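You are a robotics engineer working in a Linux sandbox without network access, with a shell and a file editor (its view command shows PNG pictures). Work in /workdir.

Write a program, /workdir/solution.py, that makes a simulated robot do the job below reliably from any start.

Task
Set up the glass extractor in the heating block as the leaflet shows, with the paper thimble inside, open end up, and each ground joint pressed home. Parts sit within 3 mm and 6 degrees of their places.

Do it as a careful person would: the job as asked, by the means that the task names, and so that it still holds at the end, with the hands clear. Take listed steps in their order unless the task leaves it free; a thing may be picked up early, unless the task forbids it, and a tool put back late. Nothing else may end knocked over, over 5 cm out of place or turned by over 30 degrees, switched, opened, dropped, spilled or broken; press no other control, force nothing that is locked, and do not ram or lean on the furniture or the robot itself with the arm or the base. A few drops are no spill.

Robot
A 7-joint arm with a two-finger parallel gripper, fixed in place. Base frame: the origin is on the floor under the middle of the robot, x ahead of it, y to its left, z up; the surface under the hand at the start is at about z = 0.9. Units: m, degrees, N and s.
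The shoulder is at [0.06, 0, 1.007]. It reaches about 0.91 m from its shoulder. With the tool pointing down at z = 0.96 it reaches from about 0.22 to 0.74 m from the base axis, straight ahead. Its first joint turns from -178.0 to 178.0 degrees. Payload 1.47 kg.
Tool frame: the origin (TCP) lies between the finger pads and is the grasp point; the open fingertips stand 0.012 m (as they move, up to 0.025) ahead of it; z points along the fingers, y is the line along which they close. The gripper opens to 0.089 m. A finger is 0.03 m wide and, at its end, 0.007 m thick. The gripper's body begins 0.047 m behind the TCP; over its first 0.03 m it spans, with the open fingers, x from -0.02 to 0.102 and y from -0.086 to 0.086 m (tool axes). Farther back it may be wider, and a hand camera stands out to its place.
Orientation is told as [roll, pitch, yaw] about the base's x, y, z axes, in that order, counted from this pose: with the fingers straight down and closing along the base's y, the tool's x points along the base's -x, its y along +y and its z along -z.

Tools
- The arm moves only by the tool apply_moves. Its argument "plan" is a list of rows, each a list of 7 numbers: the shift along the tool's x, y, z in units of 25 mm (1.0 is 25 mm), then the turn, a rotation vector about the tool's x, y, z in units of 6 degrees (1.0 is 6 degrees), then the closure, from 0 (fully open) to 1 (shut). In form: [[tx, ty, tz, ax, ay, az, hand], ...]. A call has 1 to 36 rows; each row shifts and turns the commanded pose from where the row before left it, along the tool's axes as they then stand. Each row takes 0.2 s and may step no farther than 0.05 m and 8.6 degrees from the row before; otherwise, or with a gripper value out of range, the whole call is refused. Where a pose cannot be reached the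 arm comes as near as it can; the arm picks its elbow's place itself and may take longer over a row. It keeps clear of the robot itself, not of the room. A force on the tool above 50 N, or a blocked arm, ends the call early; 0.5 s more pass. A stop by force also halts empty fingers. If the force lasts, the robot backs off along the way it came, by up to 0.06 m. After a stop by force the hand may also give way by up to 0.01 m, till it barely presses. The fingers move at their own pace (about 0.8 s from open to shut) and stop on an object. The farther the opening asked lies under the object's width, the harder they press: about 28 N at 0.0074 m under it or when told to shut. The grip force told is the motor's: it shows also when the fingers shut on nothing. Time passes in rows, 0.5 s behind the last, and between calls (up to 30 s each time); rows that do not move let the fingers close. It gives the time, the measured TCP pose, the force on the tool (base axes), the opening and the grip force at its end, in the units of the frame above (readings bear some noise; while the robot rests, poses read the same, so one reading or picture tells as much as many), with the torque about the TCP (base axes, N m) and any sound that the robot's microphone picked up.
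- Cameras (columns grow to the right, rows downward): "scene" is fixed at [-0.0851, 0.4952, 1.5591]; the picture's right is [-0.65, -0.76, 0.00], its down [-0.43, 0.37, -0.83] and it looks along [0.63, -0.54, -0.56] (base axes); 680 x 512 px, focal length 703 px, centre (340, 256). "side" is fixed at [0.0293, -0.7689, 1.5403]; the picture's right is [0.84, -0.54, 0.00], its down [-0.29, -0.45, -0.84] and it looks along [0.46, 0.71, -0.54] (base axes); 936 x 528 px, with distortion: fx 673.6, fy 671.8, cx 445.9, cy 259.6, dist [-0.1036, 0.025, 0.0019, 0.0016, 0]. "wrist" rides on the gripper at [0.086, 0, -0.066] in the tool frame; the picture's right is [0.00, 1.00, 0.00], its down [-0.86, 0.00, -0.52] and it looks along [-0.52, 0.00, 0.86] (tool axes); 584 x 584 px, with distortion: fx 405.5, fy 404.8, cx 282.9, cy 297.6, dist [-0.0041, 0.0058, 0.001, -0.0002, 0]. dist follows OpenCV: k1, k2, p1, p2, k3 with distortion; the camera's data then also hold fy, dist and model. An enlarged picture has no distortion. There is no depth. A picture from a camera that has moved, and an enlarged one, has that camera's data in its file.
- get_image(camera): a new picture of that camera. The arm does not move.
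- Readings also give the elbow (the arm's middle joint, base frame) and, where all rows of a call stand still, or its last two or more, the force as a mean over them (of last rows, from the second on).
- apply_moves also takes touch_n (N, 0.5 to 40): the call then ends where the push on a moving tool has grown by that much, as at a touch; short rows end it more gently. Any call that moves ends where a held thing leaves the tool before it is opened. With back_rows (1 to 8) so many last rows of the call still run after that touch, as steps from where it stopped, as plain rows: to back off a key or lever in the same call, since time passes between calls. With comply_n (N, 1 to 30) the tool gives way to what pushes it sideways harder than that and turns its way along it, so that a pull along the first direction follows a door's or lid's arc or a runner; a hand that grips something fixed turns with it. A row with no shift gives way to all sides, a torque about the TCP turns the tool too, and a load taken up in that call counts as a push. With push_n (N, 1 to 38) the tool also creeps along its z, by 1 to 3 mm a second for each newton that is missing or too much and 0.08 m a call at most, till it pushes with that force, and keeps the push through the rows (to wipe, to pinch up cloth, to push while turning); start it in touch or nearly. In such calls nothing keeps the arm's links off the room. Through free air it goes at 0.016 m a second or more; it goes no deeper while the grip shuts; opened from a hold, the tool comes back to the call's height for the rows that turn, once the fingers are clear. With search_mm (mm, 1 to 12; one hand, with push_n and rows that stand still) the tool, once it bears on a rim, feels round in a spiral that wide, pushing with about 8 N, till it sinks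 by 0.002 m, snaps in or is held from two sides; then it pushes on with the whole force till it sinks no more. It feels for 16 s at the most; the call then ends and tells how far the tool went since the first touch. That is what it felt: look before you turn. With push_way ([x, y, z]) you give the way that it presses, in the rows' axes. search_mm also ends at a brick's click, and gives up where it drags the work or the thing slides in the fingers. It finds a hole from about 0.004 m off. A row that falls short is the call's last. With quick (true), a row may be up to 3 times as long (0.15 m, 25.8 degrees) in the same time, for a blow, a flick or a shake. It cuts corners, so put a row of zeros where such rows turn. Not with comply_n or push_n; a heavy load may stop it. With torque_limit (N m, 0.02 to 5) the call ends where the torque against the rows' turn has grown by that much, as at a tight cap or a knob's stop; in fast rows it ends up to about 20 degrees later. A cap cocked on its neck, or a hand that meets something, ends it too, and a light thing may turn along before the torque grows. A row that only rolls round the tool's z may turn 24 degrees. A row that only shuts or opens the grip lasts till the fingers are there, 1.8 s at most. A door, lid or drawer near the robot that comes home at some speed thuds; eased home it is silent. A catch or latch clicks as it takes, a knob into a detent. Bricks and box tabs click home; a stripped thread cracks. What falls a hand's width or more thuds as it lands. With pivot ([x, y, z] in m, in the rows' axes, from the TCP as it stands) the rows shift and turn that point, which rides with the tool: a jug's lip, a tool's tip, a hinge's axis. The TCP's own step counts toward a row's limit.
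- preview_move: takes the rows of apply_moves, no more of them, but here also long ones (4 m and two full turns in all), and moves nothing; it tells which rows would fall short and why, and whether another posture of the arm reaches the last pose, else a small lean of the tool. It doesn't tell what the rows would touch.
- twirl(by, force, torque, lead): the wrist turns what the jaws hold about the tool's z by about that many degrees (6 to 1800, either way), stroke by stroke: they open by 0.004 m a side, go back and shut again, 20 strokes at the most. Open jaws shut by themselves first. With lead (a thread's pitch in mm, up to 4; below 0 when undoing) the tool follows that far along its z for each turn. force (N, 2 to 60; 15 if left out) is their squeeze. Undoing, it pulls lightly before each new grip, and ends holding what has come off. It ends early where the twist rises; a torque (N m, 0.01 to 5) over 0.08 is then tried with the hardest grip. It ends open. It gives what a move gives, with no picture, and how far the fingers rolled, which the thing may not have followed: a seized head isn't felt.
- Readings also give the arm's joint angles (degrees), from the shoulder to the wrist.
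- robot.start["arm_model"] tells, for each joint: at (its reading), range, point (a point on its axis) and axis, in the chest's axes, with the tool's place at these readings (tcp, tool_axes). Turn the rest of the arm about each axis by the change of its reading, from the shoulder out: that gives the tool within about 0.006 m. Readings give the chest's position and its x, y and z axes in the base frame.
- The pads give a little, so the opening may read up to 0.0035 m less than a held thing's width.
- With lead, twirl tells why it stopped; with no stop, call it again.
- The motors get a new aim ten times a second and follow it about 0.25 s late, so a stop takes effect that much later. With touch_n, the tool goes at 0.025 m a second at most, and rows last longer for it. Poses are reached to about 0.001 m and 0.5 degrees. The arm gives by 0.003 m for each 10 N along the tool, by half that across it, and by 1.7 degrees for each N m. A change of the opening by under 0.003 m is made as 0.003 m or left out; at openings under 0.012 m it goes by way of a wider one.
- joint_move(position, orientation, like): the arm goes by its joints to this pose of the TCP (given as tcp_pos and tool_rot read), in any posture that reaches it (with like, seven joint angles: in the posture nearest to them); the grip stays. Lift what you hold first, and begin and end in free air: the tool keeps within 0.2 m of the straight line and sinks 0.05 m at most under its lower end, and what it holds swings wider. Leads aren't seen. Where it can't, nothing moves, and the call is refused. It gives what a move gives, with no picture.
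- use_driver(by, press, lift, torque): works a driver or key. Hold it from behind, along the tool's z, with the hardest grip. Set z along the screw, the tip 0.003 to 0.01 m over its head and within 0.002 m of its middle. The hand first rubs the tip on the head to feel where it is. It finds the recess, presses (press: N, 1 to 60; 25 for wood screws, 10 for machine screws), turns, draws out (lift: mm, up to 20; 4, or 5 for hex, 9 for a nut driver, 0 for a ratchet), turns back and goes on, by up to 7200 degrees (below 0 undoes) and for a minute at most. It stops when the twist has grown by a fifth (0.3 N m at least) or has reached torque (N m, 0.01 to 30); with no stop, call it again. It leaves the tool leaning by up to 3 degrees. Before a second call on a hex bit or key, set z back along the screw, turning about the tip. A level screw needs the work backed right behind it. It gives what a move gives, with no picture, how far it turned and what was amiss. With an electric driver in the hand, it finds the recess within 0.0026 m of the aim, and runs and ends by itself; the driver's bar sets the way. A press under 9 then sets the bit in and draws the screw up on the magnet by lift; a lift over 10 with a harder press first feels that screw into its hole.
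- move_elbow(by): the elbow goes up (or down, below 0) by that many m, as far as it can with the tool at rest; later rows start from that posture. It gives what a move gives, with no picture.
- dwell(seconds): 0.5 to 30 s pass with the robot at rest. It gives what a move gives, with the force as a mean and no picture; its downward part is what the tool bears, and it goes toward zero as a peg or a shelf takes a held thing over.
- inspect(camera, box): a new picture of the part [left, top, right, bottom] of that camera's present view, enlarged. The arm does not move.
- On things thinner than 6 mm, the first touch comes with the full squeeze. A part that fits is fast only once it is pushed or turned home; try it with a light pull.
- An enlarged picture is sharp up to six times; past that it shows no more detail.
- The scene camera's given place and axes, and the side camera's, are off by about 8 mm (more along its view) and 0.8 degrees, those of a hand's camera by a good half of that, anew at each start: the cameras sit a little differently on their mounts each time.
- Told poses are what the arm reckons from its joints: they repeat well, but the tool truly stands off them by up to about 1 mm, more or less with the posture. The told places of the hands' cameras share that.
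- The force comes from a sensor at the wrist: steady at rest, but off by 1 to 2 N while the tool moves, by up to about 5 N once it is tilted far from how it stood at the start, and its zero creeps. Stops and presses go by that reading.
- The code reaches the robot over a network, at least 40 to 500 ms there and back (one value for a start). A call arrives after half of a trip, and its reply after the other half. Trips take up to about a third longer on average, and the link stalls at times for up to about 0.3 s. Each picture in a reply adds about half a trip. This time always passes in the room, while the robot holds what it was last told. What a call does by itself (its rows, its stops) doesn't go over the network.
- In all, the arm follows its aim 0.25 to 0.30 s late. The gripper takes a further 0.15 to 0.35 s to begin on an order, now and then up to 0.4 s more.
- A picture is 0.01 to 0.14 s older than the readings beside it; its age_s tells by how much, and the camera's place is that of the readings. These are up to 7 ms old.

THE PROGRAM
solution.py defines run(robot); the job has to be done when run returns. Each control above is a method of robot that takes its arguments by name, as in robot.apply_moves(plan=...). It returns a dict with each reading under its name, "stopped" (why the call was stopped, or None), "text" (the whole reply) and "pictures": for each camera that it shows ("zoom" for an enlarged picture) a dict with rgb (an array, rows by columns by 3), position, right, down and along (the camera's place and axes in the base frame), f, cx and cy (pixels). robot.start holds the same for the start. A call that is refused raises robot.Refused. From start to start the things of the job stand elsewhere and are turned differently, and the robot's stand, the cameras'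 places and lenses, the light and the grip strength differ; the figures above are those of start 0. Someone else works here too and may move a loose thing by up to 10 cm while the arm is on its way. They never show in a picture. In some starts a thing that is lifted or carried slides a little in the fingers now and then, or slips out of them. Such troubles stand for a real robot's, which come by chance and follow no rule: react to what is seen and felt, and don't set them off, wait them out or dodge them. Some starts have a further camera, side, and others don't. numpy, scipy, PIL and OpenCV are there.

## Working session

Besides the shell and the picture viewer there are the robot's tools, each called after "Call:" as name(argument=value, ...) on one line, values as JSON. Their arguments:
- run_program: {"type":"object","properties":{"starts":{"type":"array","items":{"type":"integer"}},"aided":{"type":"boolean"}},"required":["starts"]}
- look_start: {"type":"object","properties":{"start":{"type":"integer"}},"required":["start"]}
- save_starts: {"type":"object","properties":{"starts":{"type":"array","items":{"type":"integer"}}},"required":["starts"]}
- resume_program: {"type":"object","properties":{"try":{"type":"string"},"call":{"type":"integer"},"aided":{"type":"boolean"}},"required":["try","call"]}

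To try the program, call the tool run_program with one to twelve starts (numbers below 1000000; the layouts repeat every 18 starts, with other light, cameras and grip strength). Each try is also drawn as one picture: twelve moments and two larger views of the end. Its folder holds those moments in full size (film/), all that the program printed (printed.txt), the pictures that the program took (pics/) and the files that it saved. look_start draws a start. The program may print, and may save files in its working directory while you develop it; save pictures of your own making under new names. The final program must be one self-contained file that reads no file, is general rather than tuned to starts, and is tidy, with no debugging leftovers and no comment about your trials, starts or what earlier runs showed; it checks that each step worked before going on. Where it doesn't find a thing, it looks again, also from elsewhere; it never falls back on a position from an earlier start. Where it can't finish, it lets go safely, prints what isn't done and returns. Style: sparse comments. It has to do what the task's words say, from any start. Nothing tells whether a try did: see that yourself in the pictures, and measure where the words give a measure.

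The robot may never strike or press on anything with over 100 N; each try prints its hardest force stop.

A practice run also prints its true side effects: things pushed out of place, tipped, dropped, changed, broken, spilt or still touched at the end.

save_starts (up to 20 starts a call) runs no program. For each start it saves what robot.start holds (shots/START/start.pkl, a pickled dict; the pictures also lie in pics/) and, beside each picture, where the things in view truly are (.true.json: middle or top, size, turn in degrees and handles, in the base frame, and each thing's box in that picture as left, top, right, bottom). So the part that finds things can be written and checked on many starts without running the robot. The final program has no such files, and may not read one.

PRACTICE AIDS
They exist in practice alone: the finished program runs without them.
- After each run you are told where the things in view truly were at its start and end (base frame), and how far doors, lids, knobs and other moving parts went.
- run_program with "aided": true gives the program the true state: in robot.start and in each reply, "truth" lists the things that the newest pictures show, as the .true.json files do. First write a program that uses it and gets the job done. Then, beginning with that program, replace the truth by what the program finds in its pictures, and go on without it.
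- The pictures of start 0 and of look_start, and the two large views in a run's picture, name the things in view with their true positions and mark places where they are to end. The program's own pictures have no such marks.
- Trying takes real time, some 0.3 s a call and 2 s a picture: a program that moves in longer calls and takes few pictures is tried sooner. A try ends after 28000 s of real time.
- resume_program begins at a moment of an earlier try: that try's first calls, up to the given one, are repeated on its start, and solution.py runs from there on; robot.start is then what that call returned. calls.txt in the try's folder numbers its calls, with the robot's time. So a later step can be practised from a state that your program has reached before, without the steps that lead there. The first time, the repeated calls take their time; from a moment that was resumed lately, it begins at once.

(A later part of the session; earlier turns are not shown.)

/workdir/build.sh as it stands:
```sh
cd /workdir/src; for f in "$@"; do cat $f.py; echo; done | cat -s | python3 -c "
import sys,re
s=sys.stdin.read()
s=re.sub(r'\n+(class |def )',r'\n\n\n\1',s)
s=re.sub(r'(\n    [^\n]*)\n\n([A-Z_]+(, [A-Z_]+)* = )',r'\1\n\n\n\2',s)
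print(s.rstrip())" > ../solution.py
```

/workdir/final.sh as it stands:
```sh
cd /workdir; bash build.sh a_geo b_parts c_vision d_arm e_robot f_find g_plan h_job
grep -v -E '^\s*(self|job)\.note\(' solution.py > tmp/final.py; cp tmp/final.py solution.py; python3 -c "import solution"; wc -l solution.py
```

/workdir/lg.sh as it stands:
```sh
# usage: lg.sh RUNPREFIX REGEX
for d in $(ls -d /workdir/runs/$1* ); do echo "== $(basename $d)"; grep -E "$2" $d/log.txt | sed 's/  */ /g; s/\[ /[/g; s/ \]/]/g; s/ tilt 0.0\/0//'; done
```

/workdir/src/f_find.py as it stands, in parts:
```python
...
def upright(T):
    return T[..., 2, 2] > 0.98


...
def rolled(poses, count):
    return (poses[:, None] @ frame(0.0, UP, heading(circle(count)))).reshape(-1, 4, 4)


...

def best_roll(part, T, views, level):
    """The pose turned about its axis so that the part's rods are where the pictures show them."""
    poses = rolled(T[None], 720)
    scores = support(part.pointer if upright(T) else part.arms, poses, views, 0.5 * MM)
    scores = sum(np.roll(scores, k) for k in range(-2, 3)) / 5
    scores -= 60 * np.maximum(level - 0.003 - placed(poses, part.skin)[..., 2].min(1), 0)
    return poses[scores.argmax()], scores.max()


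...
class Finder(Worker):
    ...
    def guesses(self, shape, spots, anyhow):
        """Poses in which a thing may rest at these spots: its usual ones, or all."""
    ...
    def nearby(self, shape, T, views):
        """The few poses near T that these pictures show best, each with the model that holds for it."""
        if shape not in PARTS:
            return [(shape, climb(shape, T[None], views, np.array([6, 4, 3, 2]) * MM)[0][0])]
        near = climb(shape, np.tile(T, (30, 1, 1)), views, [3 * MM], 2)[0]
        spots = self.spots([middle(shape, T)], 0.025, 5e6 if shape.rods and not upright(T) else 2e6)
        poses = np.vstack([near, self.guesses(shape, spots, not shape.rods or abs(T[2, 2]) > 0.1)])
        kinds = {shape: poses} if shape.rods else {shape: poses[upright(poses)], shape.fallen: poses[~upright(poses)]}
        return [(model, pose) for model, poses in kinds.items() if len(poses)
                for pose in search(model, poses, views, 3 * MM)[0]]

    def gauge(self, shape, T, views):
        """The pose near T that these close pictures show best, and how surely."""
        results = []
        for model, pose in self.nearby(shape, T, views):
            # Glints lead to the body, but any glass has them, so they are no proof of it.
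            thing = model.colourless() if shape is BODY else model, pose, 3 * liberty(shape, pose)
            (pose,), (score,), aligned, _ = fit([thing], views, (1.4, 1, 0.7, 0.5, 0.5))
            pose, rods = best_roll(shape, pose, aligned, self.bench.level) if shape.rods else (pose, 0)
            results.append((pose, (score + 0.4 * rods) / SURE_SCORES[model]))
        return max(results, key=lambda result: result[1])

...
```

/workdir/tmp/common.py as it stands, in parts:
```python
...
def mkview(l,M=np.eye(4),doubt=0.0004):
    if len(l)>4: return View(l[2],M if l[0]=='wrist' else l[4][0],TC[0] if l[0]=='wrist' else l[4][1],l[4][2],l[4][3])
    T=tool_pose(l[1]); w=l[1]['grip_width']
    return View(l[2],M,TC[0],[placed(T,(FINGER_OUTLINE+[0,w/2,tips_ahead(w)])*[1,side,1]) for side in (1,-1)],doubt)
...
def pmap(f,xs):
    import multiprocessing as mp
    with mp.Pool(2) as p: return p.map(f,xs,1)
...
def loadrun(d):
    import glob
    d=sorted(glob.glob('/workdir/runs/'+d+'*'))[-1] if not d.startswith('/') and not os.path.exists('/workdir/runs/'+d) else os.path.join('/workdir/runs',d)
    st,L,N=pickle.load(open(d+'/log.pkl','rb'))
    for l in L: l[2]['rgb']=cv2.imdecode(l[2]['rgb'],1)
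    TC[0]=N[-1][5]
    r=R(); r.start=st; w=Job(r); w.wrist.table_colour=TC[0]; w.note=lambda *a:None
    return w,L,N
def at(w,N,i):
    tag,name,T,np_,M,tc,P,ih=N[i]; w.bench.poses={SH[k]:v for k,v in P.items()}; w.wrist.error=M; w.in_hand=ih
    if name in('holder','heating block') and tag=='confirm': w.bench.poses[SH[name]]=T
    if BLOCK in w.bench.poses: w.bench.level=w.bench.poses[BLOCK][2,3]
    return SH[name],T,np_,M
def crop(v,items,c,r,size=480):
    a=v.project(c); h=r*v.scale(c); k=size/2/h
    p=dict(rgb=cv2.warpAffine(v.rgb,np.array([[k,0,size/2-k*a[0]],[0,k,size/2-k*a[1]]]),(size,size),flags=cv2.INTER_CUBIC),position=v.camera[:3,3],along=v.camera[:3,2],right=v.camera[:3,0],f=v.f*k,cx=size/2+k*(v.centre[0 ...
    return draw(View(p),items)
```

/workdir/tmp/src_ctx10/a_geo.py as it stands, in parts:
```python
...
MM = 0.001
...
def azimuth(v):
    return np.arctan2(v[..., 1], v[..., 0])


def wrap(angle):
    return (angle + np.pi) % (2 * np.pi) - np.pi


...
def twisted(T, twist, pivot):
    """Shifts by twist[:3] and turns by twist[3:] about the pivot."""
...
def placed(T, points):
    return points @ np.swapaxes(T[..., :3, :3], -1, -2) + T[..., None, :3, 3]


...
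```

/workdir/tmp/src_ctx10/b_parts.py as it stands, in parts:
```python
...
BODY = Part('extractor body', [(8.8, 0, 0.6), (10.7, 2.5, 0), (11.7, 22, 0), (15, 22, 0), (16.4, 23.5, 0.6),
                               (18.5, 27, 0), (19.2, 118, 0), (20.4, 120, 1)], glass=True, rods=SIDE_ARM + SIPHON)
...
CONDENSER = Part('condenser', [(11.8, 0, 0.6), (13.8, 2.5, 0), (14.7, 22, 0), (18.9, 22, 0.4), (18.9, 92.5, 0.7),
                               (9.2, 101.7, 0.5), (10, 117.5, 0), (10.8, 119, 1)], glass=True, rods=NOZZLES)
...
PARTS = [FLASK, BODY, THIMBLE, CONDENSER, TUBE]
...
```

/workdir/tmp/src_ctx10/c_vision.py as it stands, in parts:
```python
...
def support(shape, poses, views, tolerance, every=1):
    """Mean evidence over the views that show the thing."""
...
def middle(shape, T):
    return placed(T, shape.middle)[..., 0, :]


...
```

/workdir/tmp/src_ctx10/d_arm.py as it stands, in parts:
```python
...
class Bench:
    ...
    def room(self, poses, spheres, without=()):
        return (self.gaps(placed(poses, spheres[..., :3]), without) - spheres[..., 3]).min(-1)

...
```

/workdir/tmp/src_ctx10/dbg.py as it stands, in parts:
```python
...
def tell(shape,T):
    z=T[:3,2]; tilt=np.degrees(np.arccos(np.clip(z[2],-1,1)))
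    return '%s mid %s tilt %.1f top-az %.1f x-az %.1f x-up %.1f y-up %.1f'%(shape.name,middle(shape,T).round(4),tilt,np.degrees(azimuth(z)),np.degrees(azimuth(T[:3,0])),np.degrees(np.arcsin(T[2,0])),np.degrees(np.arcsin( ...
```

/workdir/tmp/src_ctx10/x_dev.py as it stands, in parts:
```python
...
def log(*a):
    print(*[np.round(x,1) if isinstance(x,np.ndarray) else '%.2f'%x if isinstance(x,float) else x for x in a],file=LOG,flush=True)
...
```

```bash
cd /workdir && sed -n '24,44p' runs/055_start109/log.txt | sed 's/  */ /g' | cut -c1-170; echo; sed -n '69,84p' runs/055_start109/log.txt | sed 's/  */ /g' | cut -c1-170; bash lg.sh 055_ 'confirm (body|condenser).*tilt (8|9)[0-9]' | cut -c1-110 | grep -v 109 | head -70
```

```text
22 t178 p49 confirm body e[-0. -1.9 0.1] dyaw -1.2 tilt 87.5/89 1.49
23 t190 p50 hover body e[-0. -1.9 0.1] dyaw -1.2 tilt 87.5/89 0.66
 #107 z 0.9390 F [0.3, 0.1, -0.8] M [0.03, 0.06, 0.01] w 0.0397 27.50
24 t208 p50 trouble block test drop of the extractor body
25 t219 p52 confirm block e[ 0. -0.9 -0.2] dyaw 0.0 tilt 0.0/0 2.03
26 t236 p58 confirm holder e[ 0.2 -0.7 -0.2] dyaw 0.3 tilt 0.0/0 1.54
27 t241 p60 confirm flask e[-0.2 -0.8 0.3] tilt 0.0/0 2.17
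28 t250 p62 confirm thimble e[-0.2 -1.3 -0.2] tilt 0.0/0 2.08
29 t261 p64 confirm condenser e[ 0.4 -0.8 -1.4] dyaw 1.6 tilt 90.4/90 2.42
30 t271 p66 confirm tube e[-0.8 -1.1 0.3] tilt 0.0/0 2.28
31 t281 p68 confirm body e[-5.9 -4.1 1. ] dyaw -7.6 tilt 89.0/89 0.81
32 t294 p84 candidate body e[-2.5 -2.1 6.1] dyaw -4.3 tilt 91.2/89 0.47 [4.7 3. 2.4]
33 t331 p86 confirm body e[-9.8 -4.3 0.7] dyaw -176.5 tilt 84.8/89 0.80
34 t338 p88 confirm body e[ 6.2 -33.1 -2.6] dyaw -171.2 tilt 90.7/89 0.97
35 t348 p90 confirm body e[-496.8 542.5 -28.3] dyaw 68.0 tilt 88.2/89 0.07
36 t369 p110 candidate body e[-199.6 -478.5 -30.8] dyaw 59.2 tilt 84.8/89 0.41 [4.1 3.7 3.7 3.6 3.5]
37 t407 p112 confirm body e[-193.4 -477.5 -37.3] dyaw 75.6 tilt 94.4/89 0.05
38 t414 p114 confirm body e[ -93.7 -440. -35. ] dyaw 77.3 tilt 94.2/89 0.24
39 t422 p116 confirm body e[-156.2 -476.2 -36. ] dyaw 69.0 tilt 94.3/89 0.07
40 t429 p118 confirm body e[-195.1 -477.2 -33.9] dyaw 77.0 tilt 94.9/89 0.24
41 t436 p120 confirm body e[-226.9 -397.3 -33.3] dyaw 166.4 tilt 89.2/89 0.14

65 t690 p179 confirm body e[ 1. -1.4 -0.9] dyaw -0.8 tilt 88.0/89 1.62
66 t690 p179 move body a60v s121 w41 c2.6 to [ 0.601 -0.094 0.914]
67 t697 p180 hover body e[ 1. -1.4 -0.9] dyaw -0.8 tilt 88.0/89 0.37
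 #398 z 0.9350 F [0.6, -0.5, -0.9] M [0.14, 0.09, 0.03] w 0.0406 27.50
68 t704 p183 held body e[ 1. -1.1 -0.4] dyaw -0.9 tilt 88.0/89 0.53 0.52 [-0.2 0.1 0.2] [-0.8 0.1 0.5] [ 0.1 0.1 -0. ]
69 t714 p186 held body e[-0.9 -1.1 -0.6] dyaw -0.2 tilt 0.1/1 0.49 0.50 [-0.3 0.2 -0.2] [-1.3 0.1 -0.6] [0.1 0.1 0. ]
70 t720 p186 lower body 0.12 [0. 0. 0.]
71 t740 p190 confirm body e[-0. -1.2 -0.2] dyaw 0.4 tilt 0.0/0 1.86
72 t740 p190 move body a0v s120 w41 c1.3 to [ 0.476 -0.064 0.977]
73 t753 p191 hover body e[-0. -1.2 -0.2] dyaw 0.4 tilt 0.0/0 0.65
 #434 z 1.0347 F [1.0, 0.1, 0.2] M [-0.01, 0.17, -0.01] w 0.0403 27.30
74 t764 p194 held body e[ 0. -0.4 -0.5] dyaw 0.1 tilt 0.2/0 0.90 0.89 [ 0.1 -0. 0.1] [ 0.6 0. -0.2] [-0. -0. 0.]
75 t770 p194 lower body 1.26 [0. 0. 0.]
 #444 push_n=22 z 1.0974 F [-2.1, 1.2, 19.8] M [0.18, 0.42, 0.0] w 0.0403 28.20 heard: snap
76 t789 p198 confirm body e[-0.2 -1. -0.2] dyaw -1.5 tilt 0.0/0 1.96
77 t801 p200 confirm thimble e[-0. -1.4 -0.2] tilt 0.0/0 2.15
== 055_start104
9 t83 p24 confirm body e[-0.1 0.7 -0.] dyaw 0.1 tilt 89.4/89 1.72
10 t95 p26 confirm condenser e[0.1 -0.3 0.1] dyaw 2.6 tilt 89.7/90 2.35
22 t202 p49 confirm body e[0. 0.5 0.7] dyaw -0.0 tilt 89.5/89 1.28
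31 t335 p82 confirm condenser e[-0.1 -0. 0.9] dyaw -1.7 tilt 90.3/90 2.14
33 t356 p86 confirm body e[0.6 -0.1 2.1] dyaw -0.2 tilt 87.4/89 1.54
52 t535 p117 confirm condenser e[-0.3 -0.1 0.9] dyaw 3.0 tilt 89.6/90 1.96
59 t627 p130 confirm condenser e[1.5 0.3 -1.4] dyaw 0.6 tilt 90.4/90 1.46
== 055_start107
9 t76 p24 confirm body e[-0.3 0.8 0.1] dyaw -0.7 tilt 88.6/89 1.66
10 t84 p26 confirm condenser e[0.6 1.1 1.3] dyaw -3.8 tilt 89.5/90 1.89
22 t176 p47 confirm body e[-0.7 1. 0.7] dyaw 0.1 tilt 89.8/89 1.54
29 t270 p62 confirm condenser e[0.2 0.9 1.1] dyaw 1.2 tilt 90.2/90 1.89
31 t289 p66 confirm body e[0.7 1. 1.] dyaw 0.7 tilt 90.2/89 1.56
50 t442 p92 confirm condenser e[0.4 1.1 1.5] dyaw 1.4 tilt 90.3/90 2.22
9 t73 p24 confirm body e[0.1 -2. -0.7] dyaw -0.6 tilt 88.1/89 1.61
10 t83 p26 confirm condenser e[0.5 -0.9 1.2] dyaw 0.6 tilt 90.0/90 2.06
22 t178 p49 confirm body e[-0. -1.9 0.1] dyaw -1.2 tilt 87.5/89 1.49
29 t261 p64 confirm condenser e[0.4 -0.8 -1.4] dyaw 1.6 tilt 90.4/90 2.42
31 t281 p68 confirm body e[-5.9 -4.1 1.] dyaw -7.6 tilt 89.0/89 0.81
33 t331 p86 confirm body e[-9.8 -4.3 0.7] dyaw -176.5 tilt 84.8/89 0.80
34 t338 p88 confirm body e[6.2 -33.1 -2.6] dyaw -171.2 tilt 90.7/89 0.97
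35 t348 p90 confirm body e[-496.8 542.5 -28.3] dyaw 68.0 tilt 88.2/89 0.07
37 t407 p112 confirm body e[-193.4 -477.5 -37.3] dyaw 75.6 tilt 94.4/89 0.05
38 t414 p114 confirm body e[-93.7 -440. -35.] dyaw 77.3 tilt 94.2/89 0.24
39 t422 p116 confirm body e[-156.2 -476.2 -36.] dyaw 69.0 tilt 94.3/89 0.07
40 t429 p118 confirm body e[-195.1 -477.2 -33.9] dyaw 77.0 tilt 94.9/89 0.24
41 t436 p120 confirm body e[-226.9 -397.3 -33.3] dyaw 166.4 tilt 89.2/89 0.14
43 t490 p138 confirm body e[-345.9 706.9 -35.5] dyaw -107.7 tilt 88.2/89 0.36
44 t510 p140 confirm body e[-439.2 -147.9 -33.6] dyaw 159.4 tilt 93.3/89 0.15
45 t527 p142 confirm body e[-343.9 592.1 -34.9] dyaw 72.4 tilt 88.8/89 0.27
46 t536 p144 confirm body e[-456.1 476.1 -30.3] dyaw -21.5 tilt 92.1/89 0.12
47 t545 p146 confirm body e[-466.4 404.8 -31.] dyaw -16.9 tilt 89.7/89 -0.03
62 t664 p173 confirm condenser e[0.3 -0.8 -0.6] dyaw 1.7 tilt 90.4/90 2.39
64 t680 p177 confirm body e[1. -1. -1.6] dyaw -0.1 tilt 89.1/89 1.79
65 t690 p179 confirm body e[1. -1.4 -0.9] dyaw -0.8 tilt 88.0/89 1.62
84 t848 p210 confirm condenser e[0.5 -0.8 -1.7] dyaw 1.7 tilt 90.4/90 2.42
91 t971 p227 confirm condenser e[0. -1.7 1.2] dyaw 4.9 tilt 90.4/89 1.77
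== 055_start110
9 t75 p24 confirm body e[0. 0.2 -0.8] dyaw 0.7 tilt 89.3/89 1.58
10 t82 p26 confirm condenser e[0.9 0. -0.5] dyaw -0.7 tilt 89.8/90 1.73
22 t177 p49 confirm body e[0. 0.3 -1.] dyaw 0.8 tilt 89.6/89 1.52
29 t263 p64 confirm condenser e[0.8 0.6 -1.5] dyaw 0.6 tilt 90.1/90 2.30
31 t280 p68 confirm body e[0.6 0.5 0.6] dyaw 0.4 tilt 89.3/89 1.65
49 t443 p97 confirm condenser e[0.8 0.6 -1.2] dyaw 0.9 tilt 90.2/90 2.30
51 t467 p103 confirm body e[-26.1 4.7 14.9] dyaw 13.4 tilt 89.4/113 0.06
53 t531 p121 confirm body e[26.2 0.8 -23.7] dyaw 22.3 tilt 91.8/113 0.41
60 t591 p132 confirm body e[0.1 0.1 -0.5] dyaw 0.4 tilt 89.3/89 1.56
68 t665 p147 confirm condenser e[0.9 0.4 -1.4] dyaw -0.3 tilt 89.8/90 2.27
70 t683 p151 confirm body e[-0.2 -0.2 -0.8] dyaw 0.7 tilt 88.2/89 1.24
94 t877 p188 confirm condenser e[1.1 0.1 -0.7] dyaw 1.0 tilt 90.3/90 1.78
101 t1002 p205 confirm condenser e[0.1 0.4 0.4] dyaw 6.7 tilt 91.1/90 1.87
== 055_start111
9 t72 p24 confirm body e[-132.1 101.3 0.3] dyaw -16.4 tilt 87.7/89 0.41
11 t122 p42 confirm body e[0. -0.7 -0.9] dyaw 0.1 tilt 88.6/89 1.63
12 t130 p44 confirm condenser e[-0.2 -0.4 -0.1] dyaw 1.6 tilt 90.7/90 1.85
24 t228 p67 confirm body e[-0.1 -0.8 -0.4] dyaw 0.1 tilt 88.6/89 1.63
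31 t333 p82 confirm condenser e[-0. -0.7 -0.8] dyaw 0.9 tilt 90.4/90 2.16
33 t346 p86 confirm body e[-0.2 -0.1 1.4] dyaw 1.0 tilt 89.8/89 1.55
52 t522 p117 confirm condenser e[-0.3 -0.8 -0.4] dyaw 1.8 tilt 90.7/90 2.14
59 t641 p134 confirm condenser e[-1.5 1. -2.6] dyaw 1.4 tilt 90.9/90 1.60
== 055_start114
9 t87 p24 confirm body e[0.9 0.5 -0.8] dyaw 0.2 tilt 87.8/89 1.37
10 t96 p26 confirm condenser e[0.4 0.8 -0.4] dyaw 8.2 tilt 92.9/93 1.51
22 t196 p49 confirm body e[0.1 0.2 0.2] dyaw 1.1 tilt 90.3/89 1.59
36 t399 p110 confirm condenser e[0.4 1.2 -2.4] dyaw -24.1 tilt 93.7/93 1.89
38 t419 p114 confirm body e[0.5 -0.5 0.5] dyaw -0.3 tilt 89.0/89 1.58
57 t589 p145 confirm condenser e[0.5 1.1 -0.1] dyaw 2.0 tilt 94.0/93 1.76
64 t690 p162 confirm condenser e[0.9 0.6 1.9] dyaw 1.0 tilt 90.2/90 1.92
```

```bash
cd /workdir && cat src/dbg.py | head -20; cat > tmp/t104.py <<'E'
exec(open('/workdir/tmp/common.py').read())
from PIL import Image
w,L,N=loadrun('055_start109')
ims=[]
for i in (31,33,34):
    sh,T,n,M=at(w,N,i)
    views=[mkview(l,M) for l in L[n-2:n]]
    t=L[n-1][3]['extractor body']; print(t['centre'],t['yaw'],t['tilt'])
    for v in views: ims.append(crop(v,[(sh,T)],middle(sh,T),0.1))
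Image.fromarray(np.vstack([np.hstack(ims[0::2]),np.hstack(ims[1::2])])).save('tmp/a.png')
E
python3 tmp/t104.py
```

```text
import sys,pickle,time
sys.path.insert(0,'/workdir/src')
from viz import *
def draw(view,items,col=(0,255,0)):
    im=view.rgb.copy()
    im[view.covered>0]=im[view.covered>0]//2+np.array([0,0,60],np.uint8)
    for shape,T in items+[(s.arms,T) for s,T in items if s.rods]:
        p,t,w=(a[0] for a in shape.outline(local(T,view.camera[None,:3,3])))
        p=placed(T,p); t=t@T[:3,:3].T
        a=view.project(p); d=unit(view.project(p+t*1e-4)-a)*3
        for i in np.where(w>0)[0]:
            if np.abs(a[i]).max()<3000: cv2.line(im,tuple(((a[i]-d[i])*16).astype(int)),tuple(((a[i]+d[i])*16).astype(int)),col,1,cv2.LINE_AA,4)
    return im
def tell(shape,T):
    z=T[:3,2]; tilt=np.degrees(np.arccos(np.clip(z[2],-1,1)))
    return '%s mid %s tilt %.1f top-az %.1f x-az %.1f x-up %.1f y-up %.1f'%(shape.name,middle(shape,T).round(4),tilt,np.degrees(azimuth(z)),np.degrees(azimuth(T[:3,0])),np.degrees(np.arcsin(T[2,0])),np.degrees(np.arcsin(T[2,1])))
[0.616, -0.128, 0.953] 18.0 89
[0.616, -0.128, 0.953] 18.0 89
[0.616, -0.128, 0.953] 18.0 89
```

View /workdir/tmp/a.png

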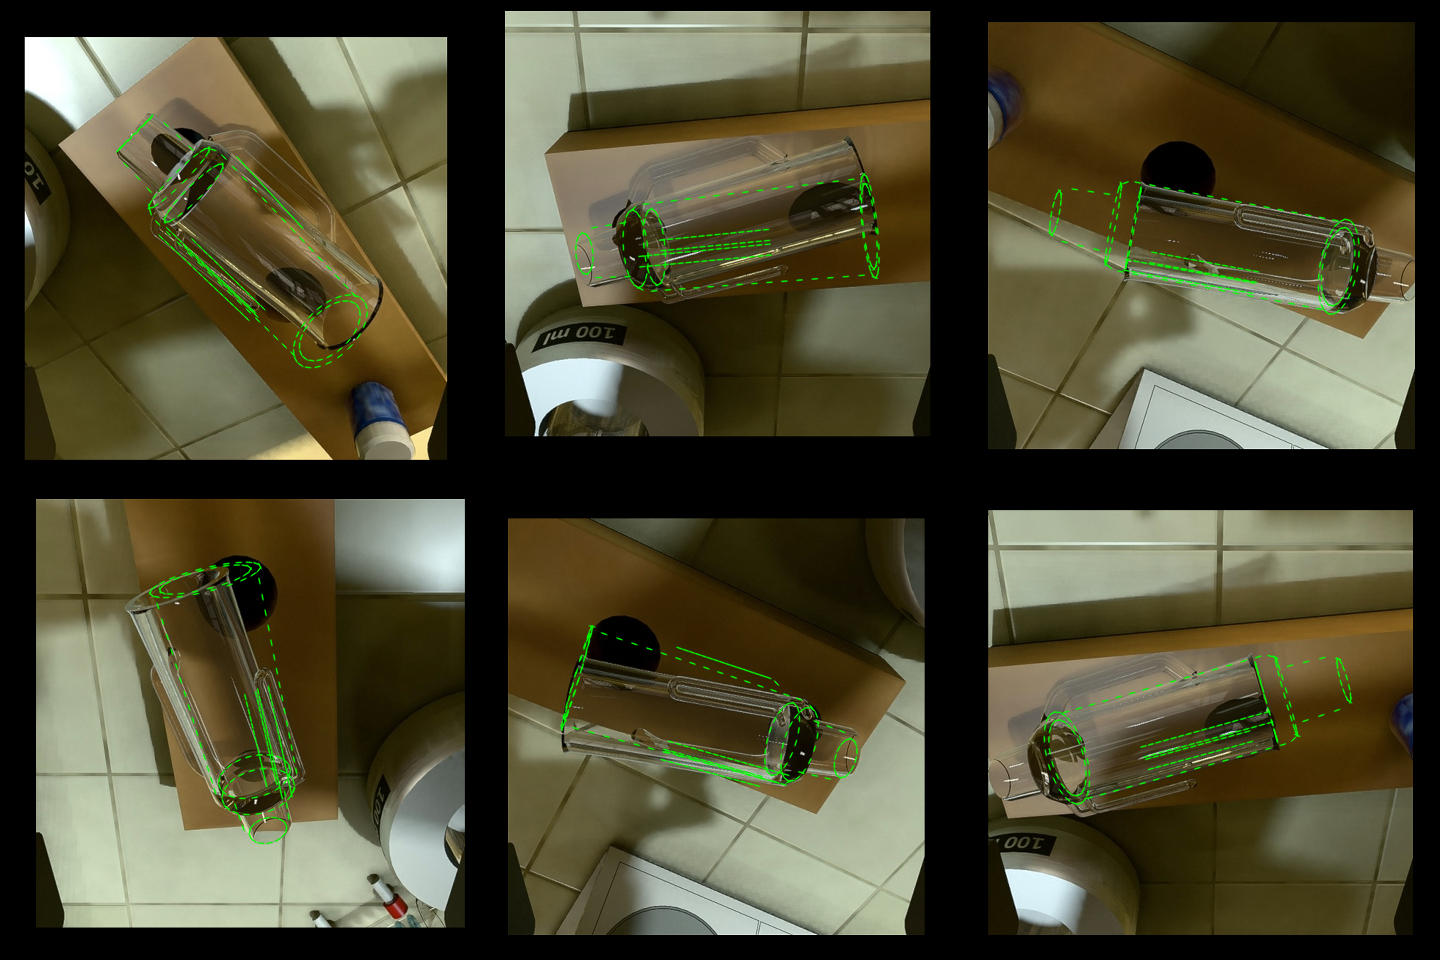

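```bash
cd /workdir && python3 - <<'E'
def sub(f,a,b):
    s=open(f).read(); assert s.count(a)==1,(f,a,s.count(a)); open(f,'w').write(s.replace(a,b))
sub('src/f_find.py',"""        poses = np.vstack([near, self.guesses(shape, spots, not shape.rods or abs(T[2, 2]) > 0.1)])
""","""        flat_on_table = abs(T[2, 2]) <= 0.1 and T[2, 3] < self.bench.level + 0.035
        poses = np.vstack([near, self.guesses(shape, spots, not (shape.rods and flat_on_table))])
""")
E
cat > tmp/t105.py <<'E'
exec(open('/workdir/tmp/common.py').read())
import time
def job(a):
    run,i=a
    w,L,N=loadrun(run)
    sh,T,n,M=at(w,N,i)
    views=[mkview(l,M) for l in L[n-2:n]]
    t=L[n-1][3]['extractor body' if sh is BODY else 'coil condenser']
    t0=time.process_time(); P,s=w.gauge(sh,T,views)
    c=placed(P,np.array([{BODY:[0.004,0,0.06],CONDENSER:[0,0.0125,0.0595]}[sh]]))[0]
    return run,i,sh.name,np.round((c-t['centre'])*1000,1),round(float(np.degrees(wrap(azimuth(P[:3,0])-np.radians(t['yaw'])))),1),round(float(s),2),round(time.process_time()-t0,1)
for r in pmap(job,[('055_start109',i) for i in (31,33,34,91)]+[('055_start104',33),('055_start104',59),('055_start107',31),('055_start110',31),('055_start110',101),('055_start111',33),('055_start111',59),('055_start114',38),('055_start114',64)]): print(*r)
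E
python3 tmp/t105.py; sed -n '48,70p' runs/055_start110/log.txt | sed 's/  */ /g' | cut -c1-150
```

```text
055_start109 31 extractor body [ 0.3 -1.2  0.6] -0.2 1.81 1.8
055_start109 33 extractor body [-10.5  -4.4  -0.7] 179.7 0.72 1.9
055_start109 34 extractor body [ 0.1 -1.5  0.3] -0.4 1.6 1.8
055_start109 91 condenser [-0.  -1.6  0.4] 4.1 1.74 1.8
055_start104 33 extractor body [ 0.2 -0.2  1.2] -0.6 1.55 1.7
055_start104 59 condenser [ 1.5  0.  -2. ] -0.0 1.67 1.8
055_start107 31 extractor body [ 0.5  0.9 -0.5] 0.2 1.56 1.7
055_start110 31 extractor body [ 0.6  0.6 -0.6] 0.4 1.65 1.8
055_start110 101 condenser [0.1 0.3 0. ] 3.6 1.86 1.7
055_start111 33 extractor body [ 0.1 -0.4  0.2] 0.5 1.56 1.8
055_start111 59 condenser [-1.6  0.9 -3.6] 2.0 1.7 2.1
055_start114 38 extractor body [ 5.8  1.3 -3. ] -177.3 1.54 1.7
055_start114 64 condenser [0.9 0.6 0.4] 1.7 1.87 1.7
 #210 z 1.0339 F [-0.6, 1.0, 0.2] M [-0.15, -0.08, 0.0] w 0.0403 27.30
 #213 jm like off 41 [ -6. -12. -0. 101. 0. 90. 108.] [-5.8, 15.0, -2.7, 72.5, 0.7, 92.6, 67.3] the held thing left the tool; the commanded pose is no
44 t373 p83 trouble block the extractor body slipped out of the fingers
45 t383 p85 confirm block e[-0.6 -0.1 -0.7] dyaw -0.0 tilt 0.0/0 1.58
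46 t415 p91 confirm holder e[ 0.1 -0.4 -0.7] dyaw -0.1 tilt 0.0/0 1.73
47 t421 p93 confirm flask e[-0.1 -0.6 -0.2] tilt 0.0/0 2.10
48 t431 p95 confirm thimble e[ 0. -0.2 -0.7] tilt 0.0/0 1.86
49 t443 p97 confirm condenser e[ 0.8 0.6 -1.2] dyaw 0.9 tilt 90.2/90 2.30
50 t449 p99 confirm tube e[ 0.1 -0.4 -0.2] tilt 0.0/0 2.29
51 t467 p103 confirm body e[-26.1 4.7 14.9] dyaw 13.4 tilt 89.4/113 0.06
52 t487 p119 candidate body e[ 25.3 6.4 -17.2] dyaw 179.2 tilt 88.6/113 0.47 [4.7 3.4 2.9]
53 t531 p121 confirm body e[ 26.2 0.8 -23.7] dyaw 22.3 tilt 91.8/113 0.41
54 t540 p123 confirm body e[ 0.3 0.3 -5.2] dyaw -2.1 tilt 111.5/113 1.01
55 t540 p123 move body a105^ s0 w23 c9.1 to [0.53 0.062 0.925]
56 t559 p124 hover body e[ 0.3 0.3 -5.2] dyaw -2.1 tilt 111.5/113 0.34
 #315 z 0.9717 F [-0.6, 1.3, 0.1] M [-0.17, -0.08, 0.03] w 0.0224 27.90
57 t567 p127 held body e[-2. -0.5 -0.5] dyaw -2.4 tilt 111.0/112 0.49 0.71 [-0. -0. -0.5] [-2. -1.7 -3. ] [1.2 0.2 0. ]
58 t575 p130 held body e[-0.2 -2.6 -0.9] dyaw 0.8 tilt 90.3/91 1.02 1.01 [-0.2 -0.2 -0.1] [-0.2 -0.1 -0.4] [-0.3 0.1 -0. ]
59 t581 p130 lower body -2.47 [0. 0. 0.]
60 t591 p132 confirm body e[ 0.1 0.1 -0.5] dyaw 0.4 tilt 89.3/89 1.56
61 t591 p132 move body a60^ s121 w41 c2.9 to [ 0.595 -0.074 0.913]
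62 t599 p133 hover body e[ 0.1 0.1 -0.5] dyaw 0.4 tilt 89.3/89 0.54
 #341 z 0.9328 F [-0.1, 0.6, 0.0] M [-0.06, -0.02, 0.06] w 0.0393 27.80
```

```bash
cd /workdir && cat > tmp/t105.py <<'E'
exec(open('/workdir/tmp/common.py').read())
import time
def job(a):
    run,i=a
    w,L,N=loadrun(run)
    sh,T,n,M=at(w,N,i)
    t=L[n-1][3]['extractor body' if sh is BODY else 'coil condenser']
    out=[]
    for k in range(6):
        views=[mkview(l,M) for l in L[n-2:n]]
        rng=np.random.default_rng(k)
        G=T if k==0 else twisted(T,np.r_[rng.normal(size=2)*0.004,0,0,0,rng.normal()*0.2],middle(sh,T))
        P,s=w.gauge(sh,G,views)
        c=placed(P,np.array([{BODY:[0.004,0,0.06],CONDENSER:[0,0.0125,0.0595]}[sh]]))[0]
        out.append('%.0f/%.0f/%.2f'%(np.linalg.norm(c-t['centre'])*1000,np.degrees(wrap(azimuth(P[:3,0])-np.radians(t['yaw']))),s))
    return run[4:],i,sh.name[-4:],*out
for r in pmap(job,[('055_start109',i) for i in (31,33,34,91)]+[('055_start104',33),('055_start104',59),('055_start107',31),('055_start110',31),('055_start110',101),('055_start111',33),('055_start111',59),('055_start114',38),('055_start114',64)]): print(*r)
E
python3 tmp/t105.py
```

```text
start109 31 body 1/-0/1.81 1/-0/1.79 1/-0/1.79 1/-0/1.80 1/-0/1.80 1/-0/1.80
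start109 33 body 11/180/0.72 10/-3/0.78 3/-1/1.18 4/-6/1.07 5/-6/1.12 2/1/1.08
start109 34 body 1/-0/1.63 1/-0/1.62 2/-0/1.60 1/-0/1.61 2/-0/1.63 2/-0/1.62
start109 91 nser 2/4/1.74 2/5/1.75 2/3/1.74 2/6/1.74 2/-6/1.68 2/4/1.74
start104 33 body 1/-1/1.53 0/-1/1.50 0/0/1.53 1/-1/1.52 1/-1/1.51 1/-0/1.52
start104 59 nser 3/0/1.54 3/-0/1.60 2/0/1.58 3/-0/1.67 3/-0/1.55 4/-1/1.53
start107 31 body 1/0/1.59 1/0/1.55 1/0/1.57 1/0/1.54 1/0/1.57 1/0/1.54
start110 31 body 1/0/1.62 2/1/1.64 1/0/1.66 1/0/1.62 1/0/1.64 1/0/1.63
start110 101 nser 0/5/1.87 0/4/1.83 0/3/1.85 0/5/1.84 0/5/1.87 1/3/1.84
start111 33 body 1/0/1.54 1/0/1.55 1/0/1.55 1/0/1.55 1/1/1.53 1/0/1.54
start111 59 nser 4/1/1.65 4/1/1.70 4/1/1.72 4/1/1.70 4/2/1.72 5/1/1.68
start114 38 body 7/-177/1.54 6/-178/1.56 7/-178/1.55 6/-178/1.56 7/-178/1.56 6/-178/1.55
start114 64 nser 2/2/1.87 1/2/1.89 1/0/1.85 1/0/1.82 1/1/1.88 2/2/1.88
```

```bash
cd /workdir && cat > tmp/t104.py <<'E'
exec(open('/workdir/tmp/common.py').read())
from PIL import Image
ims=[]
for run,i in (('055_start114',38),('055_start109',33)):
    w,L,N=loadrun(run)
    sh,T,n,M=at(w,N,i)
    views=[mkview(l,M) for l in L[n-2:n]]
    P,s=w.gauge(sh,T,views); print(tell(sh,T)); print(tell(sh,P),s)
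    poses=rolled(P[None],36); print((100*support(sh.arms,poses,views,0.5*MM)).round())
    poses=rolled(T[None],36); print((100*support(sh.arms,poses,views,0.5*MM)).round())
    for v in views: ims.append(crop(v,[(sh,P)],middle(sh,T),0.085,600))
Image.fromarray(np.vstack([np.hstack(ims[0::2]),np.hstack(ims[1::2])])).save('tmp/a.png')
E
python3 tmp/t104.py
```

```text
extractor body mid [ 0.35 -0.1   0.96] tilt 89.0 top-az 108.1 x-az -162.3 x-up -21.0 y-up 69.0
extractor body mid [ 0.35 -0.1   0.95] tilt 88.6 top-az 108.0 x-az 20.5 x-up -59.5 y-up -30.4 1.5387453278937557
[46. 26. 15. 15. 15. 28. 36. 29. 26. 28. 48. 38. 29. 29. 21. 11. 16. 12.  8. 15. -0.  6. 14. 14. 12. 12.  3. 11. 19. 20. 28. 27. 27. 33. 36. 32.]
[46. 36. 29. 29. 20. 10. 16. 10.  6. 16.  0.  6. 15. 16.  7. 15.  2. 13. 19. 21. 29. 25. 26. 32. 37. 33. 45. 24. 18. 16. 10. 28. 36. 29. 27. 30.]
extractor body mid [ 0.61 -0.13  0.96] tilt 84.8 top-az -80.9 x-az -158.5 x-up -67.0 y-up -22.4
extractor body mid [ 0.61 -0.13  0.96] tilt 84.6 top-az -81.9 x-az -160.7 x-up -64.1 y-up -25.2 0.782866129411177
[34. 31. 21. 13. 15.  8. 12. 21. 18.  9. 12.  0. 12.  6.  5.  4.  8.  2. 10. 14. 15.  5. -6.  1.  7.  9.  6. -0. -5. 10. 19. 22. 16. 11. 12. 26.]
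[35. 30. 22. 14. 14. 10. 23. 27. 23. 25. 14.  5.  9.  6.  4.  1.  6.  1. 11. 15. 17.  7. -7.  1.  9. 11.  6. -1. -1. 10. 15. 22. 12.  6.  8. 26.]
```

View /workdir/tmp/a.png

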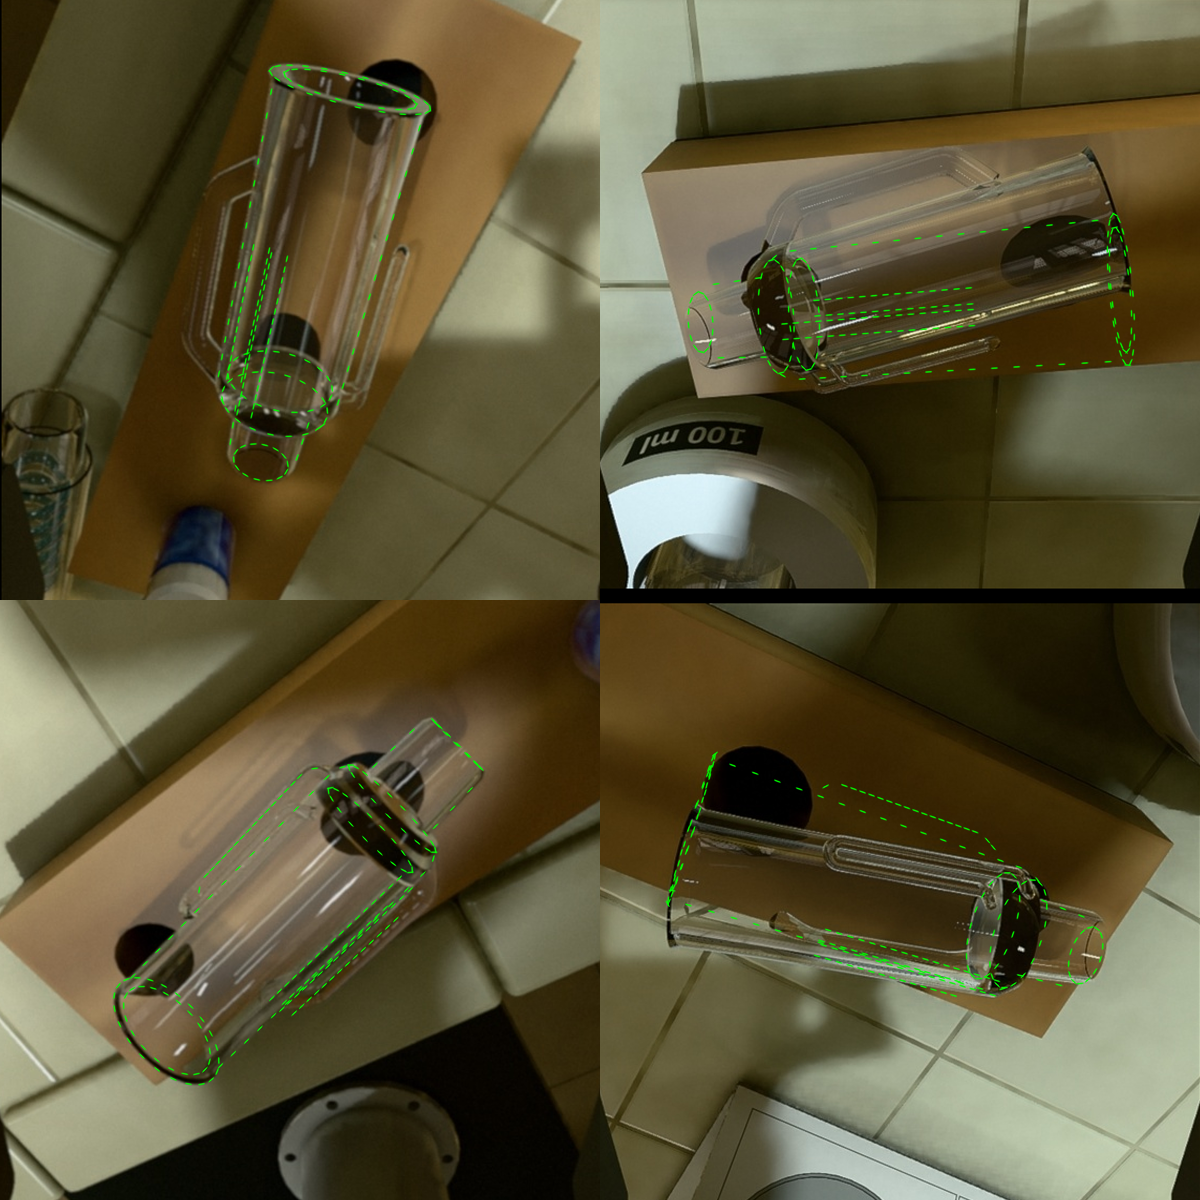

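```bash
cd /workdir && python3 - <<'E'
def sub(f,a,b):
    s=open(f).read(); assert s.count(a)==1,(f,a,s.count(a)); open(f,'w').write(s.replace(a,b))
sub('src/f_find.py',"def best_roll(part, T, views, level):","def best_roll(part, T, views, bench):")
sub('src/f_find.py',"""    scores -= 60 * np.maximum(level - 0.003 - placed(poses, part.skin)[..., 2].min(1), 0)
""","""    tips = np.array([(*tip, radius) for _, tip, radius in part.rods])
    scores -= 60 * np.maximum(-0.003 - bench.room(poses, tips, PARTS), 0)
""")
sub('src/f_find.py',"best_roll(shape, pose, aligned, self.bench.level)","best_roll(shape, pose, aligned, self.bench)")
E
grep -n best_roll src/*.py; python3 tmp/t105.py; ls runs/*/log.pkl | cut -d/ -f2 | cut -c1-3 | uniq -c | tail -12
```

```text
src/f_find.py:52:def best_roll(part, T, views, bench):
src/f_find.py:166:            pose, rods = best_roll(shape, pose, aligned, self.bench) if shape.rods else (pose, 0)
start109 31 body 1/-0/1.81 1/-0/1.79 1/-0/1.79 1/-0/1.80 1/-0/1.80 1/-0/1.80
start109 33 body 14/171/0.70 10/-3/0.78 3/-1/1.18 4/-6/1.07 5/-6/1.12 2/1/1.08
start109 34 body 1/-0/1.63 1/-0/1.62 2/-0/1.60 1/-0/1.61 2/-0/1.63 2/-0/1.62
start109 91 nser 2/4/1.74 2/5/1.75 2/3/1.74 2/6/1.74 2/-6/1.68 2/4/1.74
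start104 33 body 1/-1/1.53 0/-1/1.50 0/0/1.53 1/-1/1.52 1/-1/1.51 1/-0/1.52
start104 59 nser 3/0/1.43 3/-0/1.49 2/0/1.51 2/-0/1.57 1/-1/1.44 1/-1/1.43
start107 31 body 1/0/1.59 1/0/1.55 1/0/1.57 1/0/1.54 1/0/1.57 1/0/1.54
start110 31 body 1/0/1.62 2/1/1.64 1/0/1.66 1/0/1.62 1/0/1.64 1/0/1.63
start110 101 nser 0/5/1.87 0/4/1.83 0/3/1.85 0/5/1.84 0/5/1.87 1/3/1.84
start111 33 body 1/0/1.54 1/0/1.55 1/0/1.55 1/0/1.55 1/1/1.53 1/0/1.54
start111 59 nser 2/2/1.53 2/2/1.59 2/2/1.60 1/2/1.58 2/3/1.61 2/3/1.55
start114 38 body 1/-1/1.53 1/-0/1.56 1/-0/1.55 1/-0/1.56 1/-0/1.56 1/-0/1.54
start114 64 nser 2/2/1.87 1/2/1.89 1/0/1.85 1/0/1.82 1/1/1.88 2/2/1.88
      8 029
      4 030
      4 031
      4 032
      8 033
     10 034
      2 035
     12 036
      4 043
     10 052
      8 053
      6 055
```

```bash
cd /workdir && cat > tmp/t106.py <<'E'
exec(open('/workdir/tmp/common.py').read())
import glob,re
def job(run):
    w,L,N=loadrun(run); out=[]
    lines={int(l.split()[0]):l for l in open(f'/workdir/runs/{run}/log.txt') if re.match(r'\d+ t\d+ p\d+ ',l)}
    for i,note in enumerate(N):
        if note[0]!='confirm' or note[1] not in('extractor body','condenser'): continue
        old=float(lines[i].split()[-1])
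        sh,T,n,M=at(w,N,i); k=min(4 if upright(T) else 2,n-N[i-1][3])
        if k<2 or old<0.6: continue
        t=L[n-1][3].get('extractor body' if sh is BODY else 'coil condenser')
        if not t: continue
        P,s=w.gauge(sh,T,[mkview(l,M) for l in L[n-k:n]])
        e=lambda P:(np.linalg.norm(placed(P,np.array([{BODY:[0.004,0,0.06],CONDENSER:[0,0.0125,0.0595]}[sh]]))[0]-t['centre'])*1000,np.degrees(wrap(azimuth(P[:3,0])-np.radians(t['yaw']))))
        out.append((run[4:],i,sh.name[-4:],bool(upright(T)),*e(T),old,*e(P),s))
    return out
R=sum(pmap(job,[d.split('/')[-2] for d in sorted(glob.glob('/workdir/runs/05[25]*/log.pkl'))]),[])
for up in (0,1):
    A=np.array([r[4:] for r in R if r[3]==up]); print(up,len(A),'median',np.median(np.abs(A),0))
for r in R:
    if abs(r[6]-r[9])>0.25 or r[7]>r[4]+2 or (r[3] and abs(r[8])>3): print(*r[:4],np.round(r[4:],1))
E
time python3 tmp/t106.py
```

```text
0 101 median [1.29 0.74 1.72 1.2  0.68 1.73]
1 124 median [1.09 0.28 2.06 1.05 0.35 2.02]
start100 22 body False [   1.1   -0.5    1.7    7.4 -178.9    1.7]
start235 85 body True [3.5 2.4 0.9 1.  1.6 1.3]
start255 70 body True [6.3 6.9 0.7 5.5 8.  0.7]
start109 31 body False [ 7.3 -7.6  0.8  1.5 -0.2  1.8]
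start109 34 body False [  33.7 -171.2    1.     1.5   -0.4    1.6]
start110 54 body False [ 5.3 -2.1  1.   2.4  2.8  1.3]
real	4m4.889s
user	7m40.226s
sys	0m16.283s
```

```bash
cd /workdir && cat > tmp/t107.py <<'E'
exec(open('/workdir/tmp/common.py').read())
from PIL import Image
w,L,N=loadrun('052_start100')
sh,T,n,M=at(w,N,22)
views=[mkview(l,M) for l in L[n-2:n]]
P,s=w.gauge(sh,T,views); print(tell(sh,T)); print(tell(sh,P),s)
poses=rolled(T[None],72); tips=np.array([(*tip, radius) for _, tip, radius in sh.rods])
print((100*support(sh.arms,poses,views,0.5*MM)).round().astype(int))
print((1000*w.bench.room(poses,tips,PARTS)).round().astype(int))
print((1000*(placed(poses,sh.skin)[...,2].min(1)-w.bench.level)).round().astype(int))
Image.fromarray(np.vstack([np.hstack([crop(v,[(sh,X)],middle(sh,T),0.085,500) for v in views]) for X in (T,P)])).save('tmp/a.png')
E
python3 tmp/t107.py
```

```text
extractor body mid [ 0.38 -0.15  0.92] tilt 88.7 top-az -102.6 x-az -13.5 x-up -34.9 y-up 55.1
extractor body mid [ 0.38 -0.15  0.92] tilt 89.0 top-az -102.6 x-az -13.3 x-up -34.7 y-up 55.3 1.654518085460804
[58 59 45 39 32 28 29 26 24 21  9 15 24 15 20 20  8  8 11 15 14  8 -1  4 10  5 11 12 22 15 16 20 13  7  7 14 15 12 22 15 11 11  9  9  8 10 11 20 32 39 58 39 41 34 18 26
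 11 12 19  6 17 24 16 38 28 37 39 43 46 50 39 49]
[ -2  -1  -2  -3  -4  -5  -5  -5  -5  -5  -4  -3  -2  -1   0   1   0  -2  -3  -3  -4  -5  -5  -5  -5  -5  -5  -5  -5  -5  -4  -3  -3  -1   0   1   2   4   6   6   6   6
   6   6   6   6   6   5   2   0  -2  -4  -6  -8  -9 -11 -12 -13 -14 -14 -14 -15 -14 -14 -14 -13 -12 -11  -9  -8  -6  -4]
[ -1   1   0   0   0   0   1   1   1   0   0   0   0   1   1   0  -1  -2  -3  -4  -5  -6  -6  -6  -6  -6  -6  -6  -6  -5  -5  -4  -3  -2  -1   1   1   1   0   0   0   0
   1   1   1   0   0   0   0   1  -1  -3  -5  -7  -9 -10 -11 -13 -13 -14 -14 -15 -14 -14 -13 -12 -11 -10  -8  -7  -5  -3]
```

View /workdir/tmp/a.png

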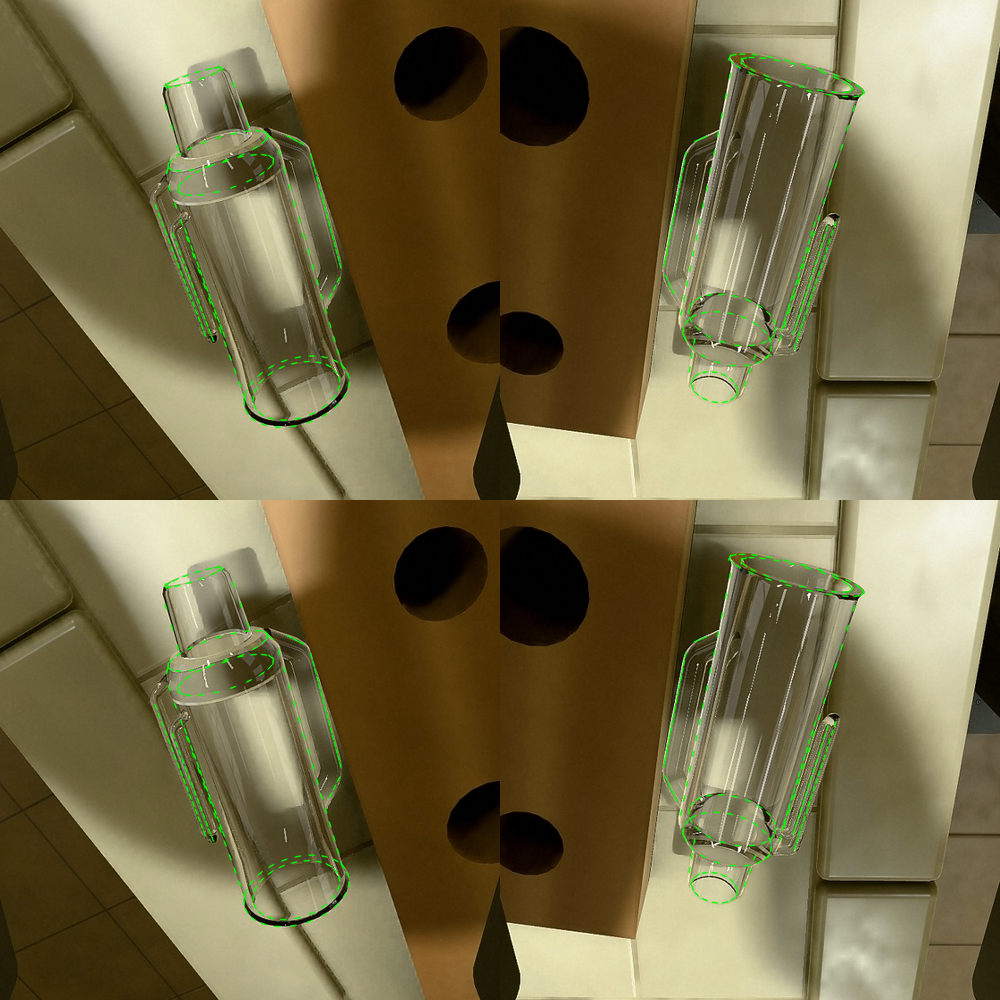

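```bash
cd /workdir && bash final.sh && cp solution.py tmp/final_v4.py && diff tmp/final_v3.py tmp/final_v4.py; awk 'length>120' solution.py | wc -l
```

```text
1723 solution.py
930c930
<         hidden = (self.bench.gaps(rays, others).min(2) < 0.004).sum(1)
---
>         hidden = (self.bench.gaps(rays, others + PARTS * (shape is HOLDER)).min(2) < 0.004).sum(1)
1013c1013
< def best_roll(part, T, views, level):
---
> def best_roll(part, T, views, bench):
1018c1018,1019
<     scores -= 60 * np.maximum(level - 0.003 - placed(poses, part.skin)[..., 2].min(1), 0)
---
>     tips = np.array([(*tip, radius) for _, tip, radius in part.rods])
>     scores -= 60 * np.maximum(-0.003 - bench.room(poses, tips, PARTS), 0)
1044c1045
<         self.backdrop = []
---
>         self.backdrop, self.holder_way = [], np.zeros(3)
1102a1104,1105
>             # Its ends look alike once a part lies on it, and a shift does not turn it round.
>             scores -= poses[:, :3, 0] @ self.holder_way < 0
1111c1114,1115
<         poses = np.vstack([near, self.guesses(shape, spots, not shape.rods or abs(T[2, 2]) > 0.1)])
---
>         flat_on_table = abs(T[2, 2]) <= 0.1 and T[2, 3] < self.bench.level + 0.035
>         poses = np.vstack([near, self.guesses(shape, spots, not (shape.rods and flat_on_table))])
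1123c1127
<             pose, rods = best_roll(shape, pose, aligned, self.bench.level) if shape.rods else (pose, 0)
---
>             pose, rods = best_roll(shape, pose, aligned, self.bench) if shape.rods else (pose, 0)
1243c1247
<         self.backdrop = views
---
>         self.backdrop, self.holder_way = views, self.bench.poses[HOLDER][:3, 0]
0
```

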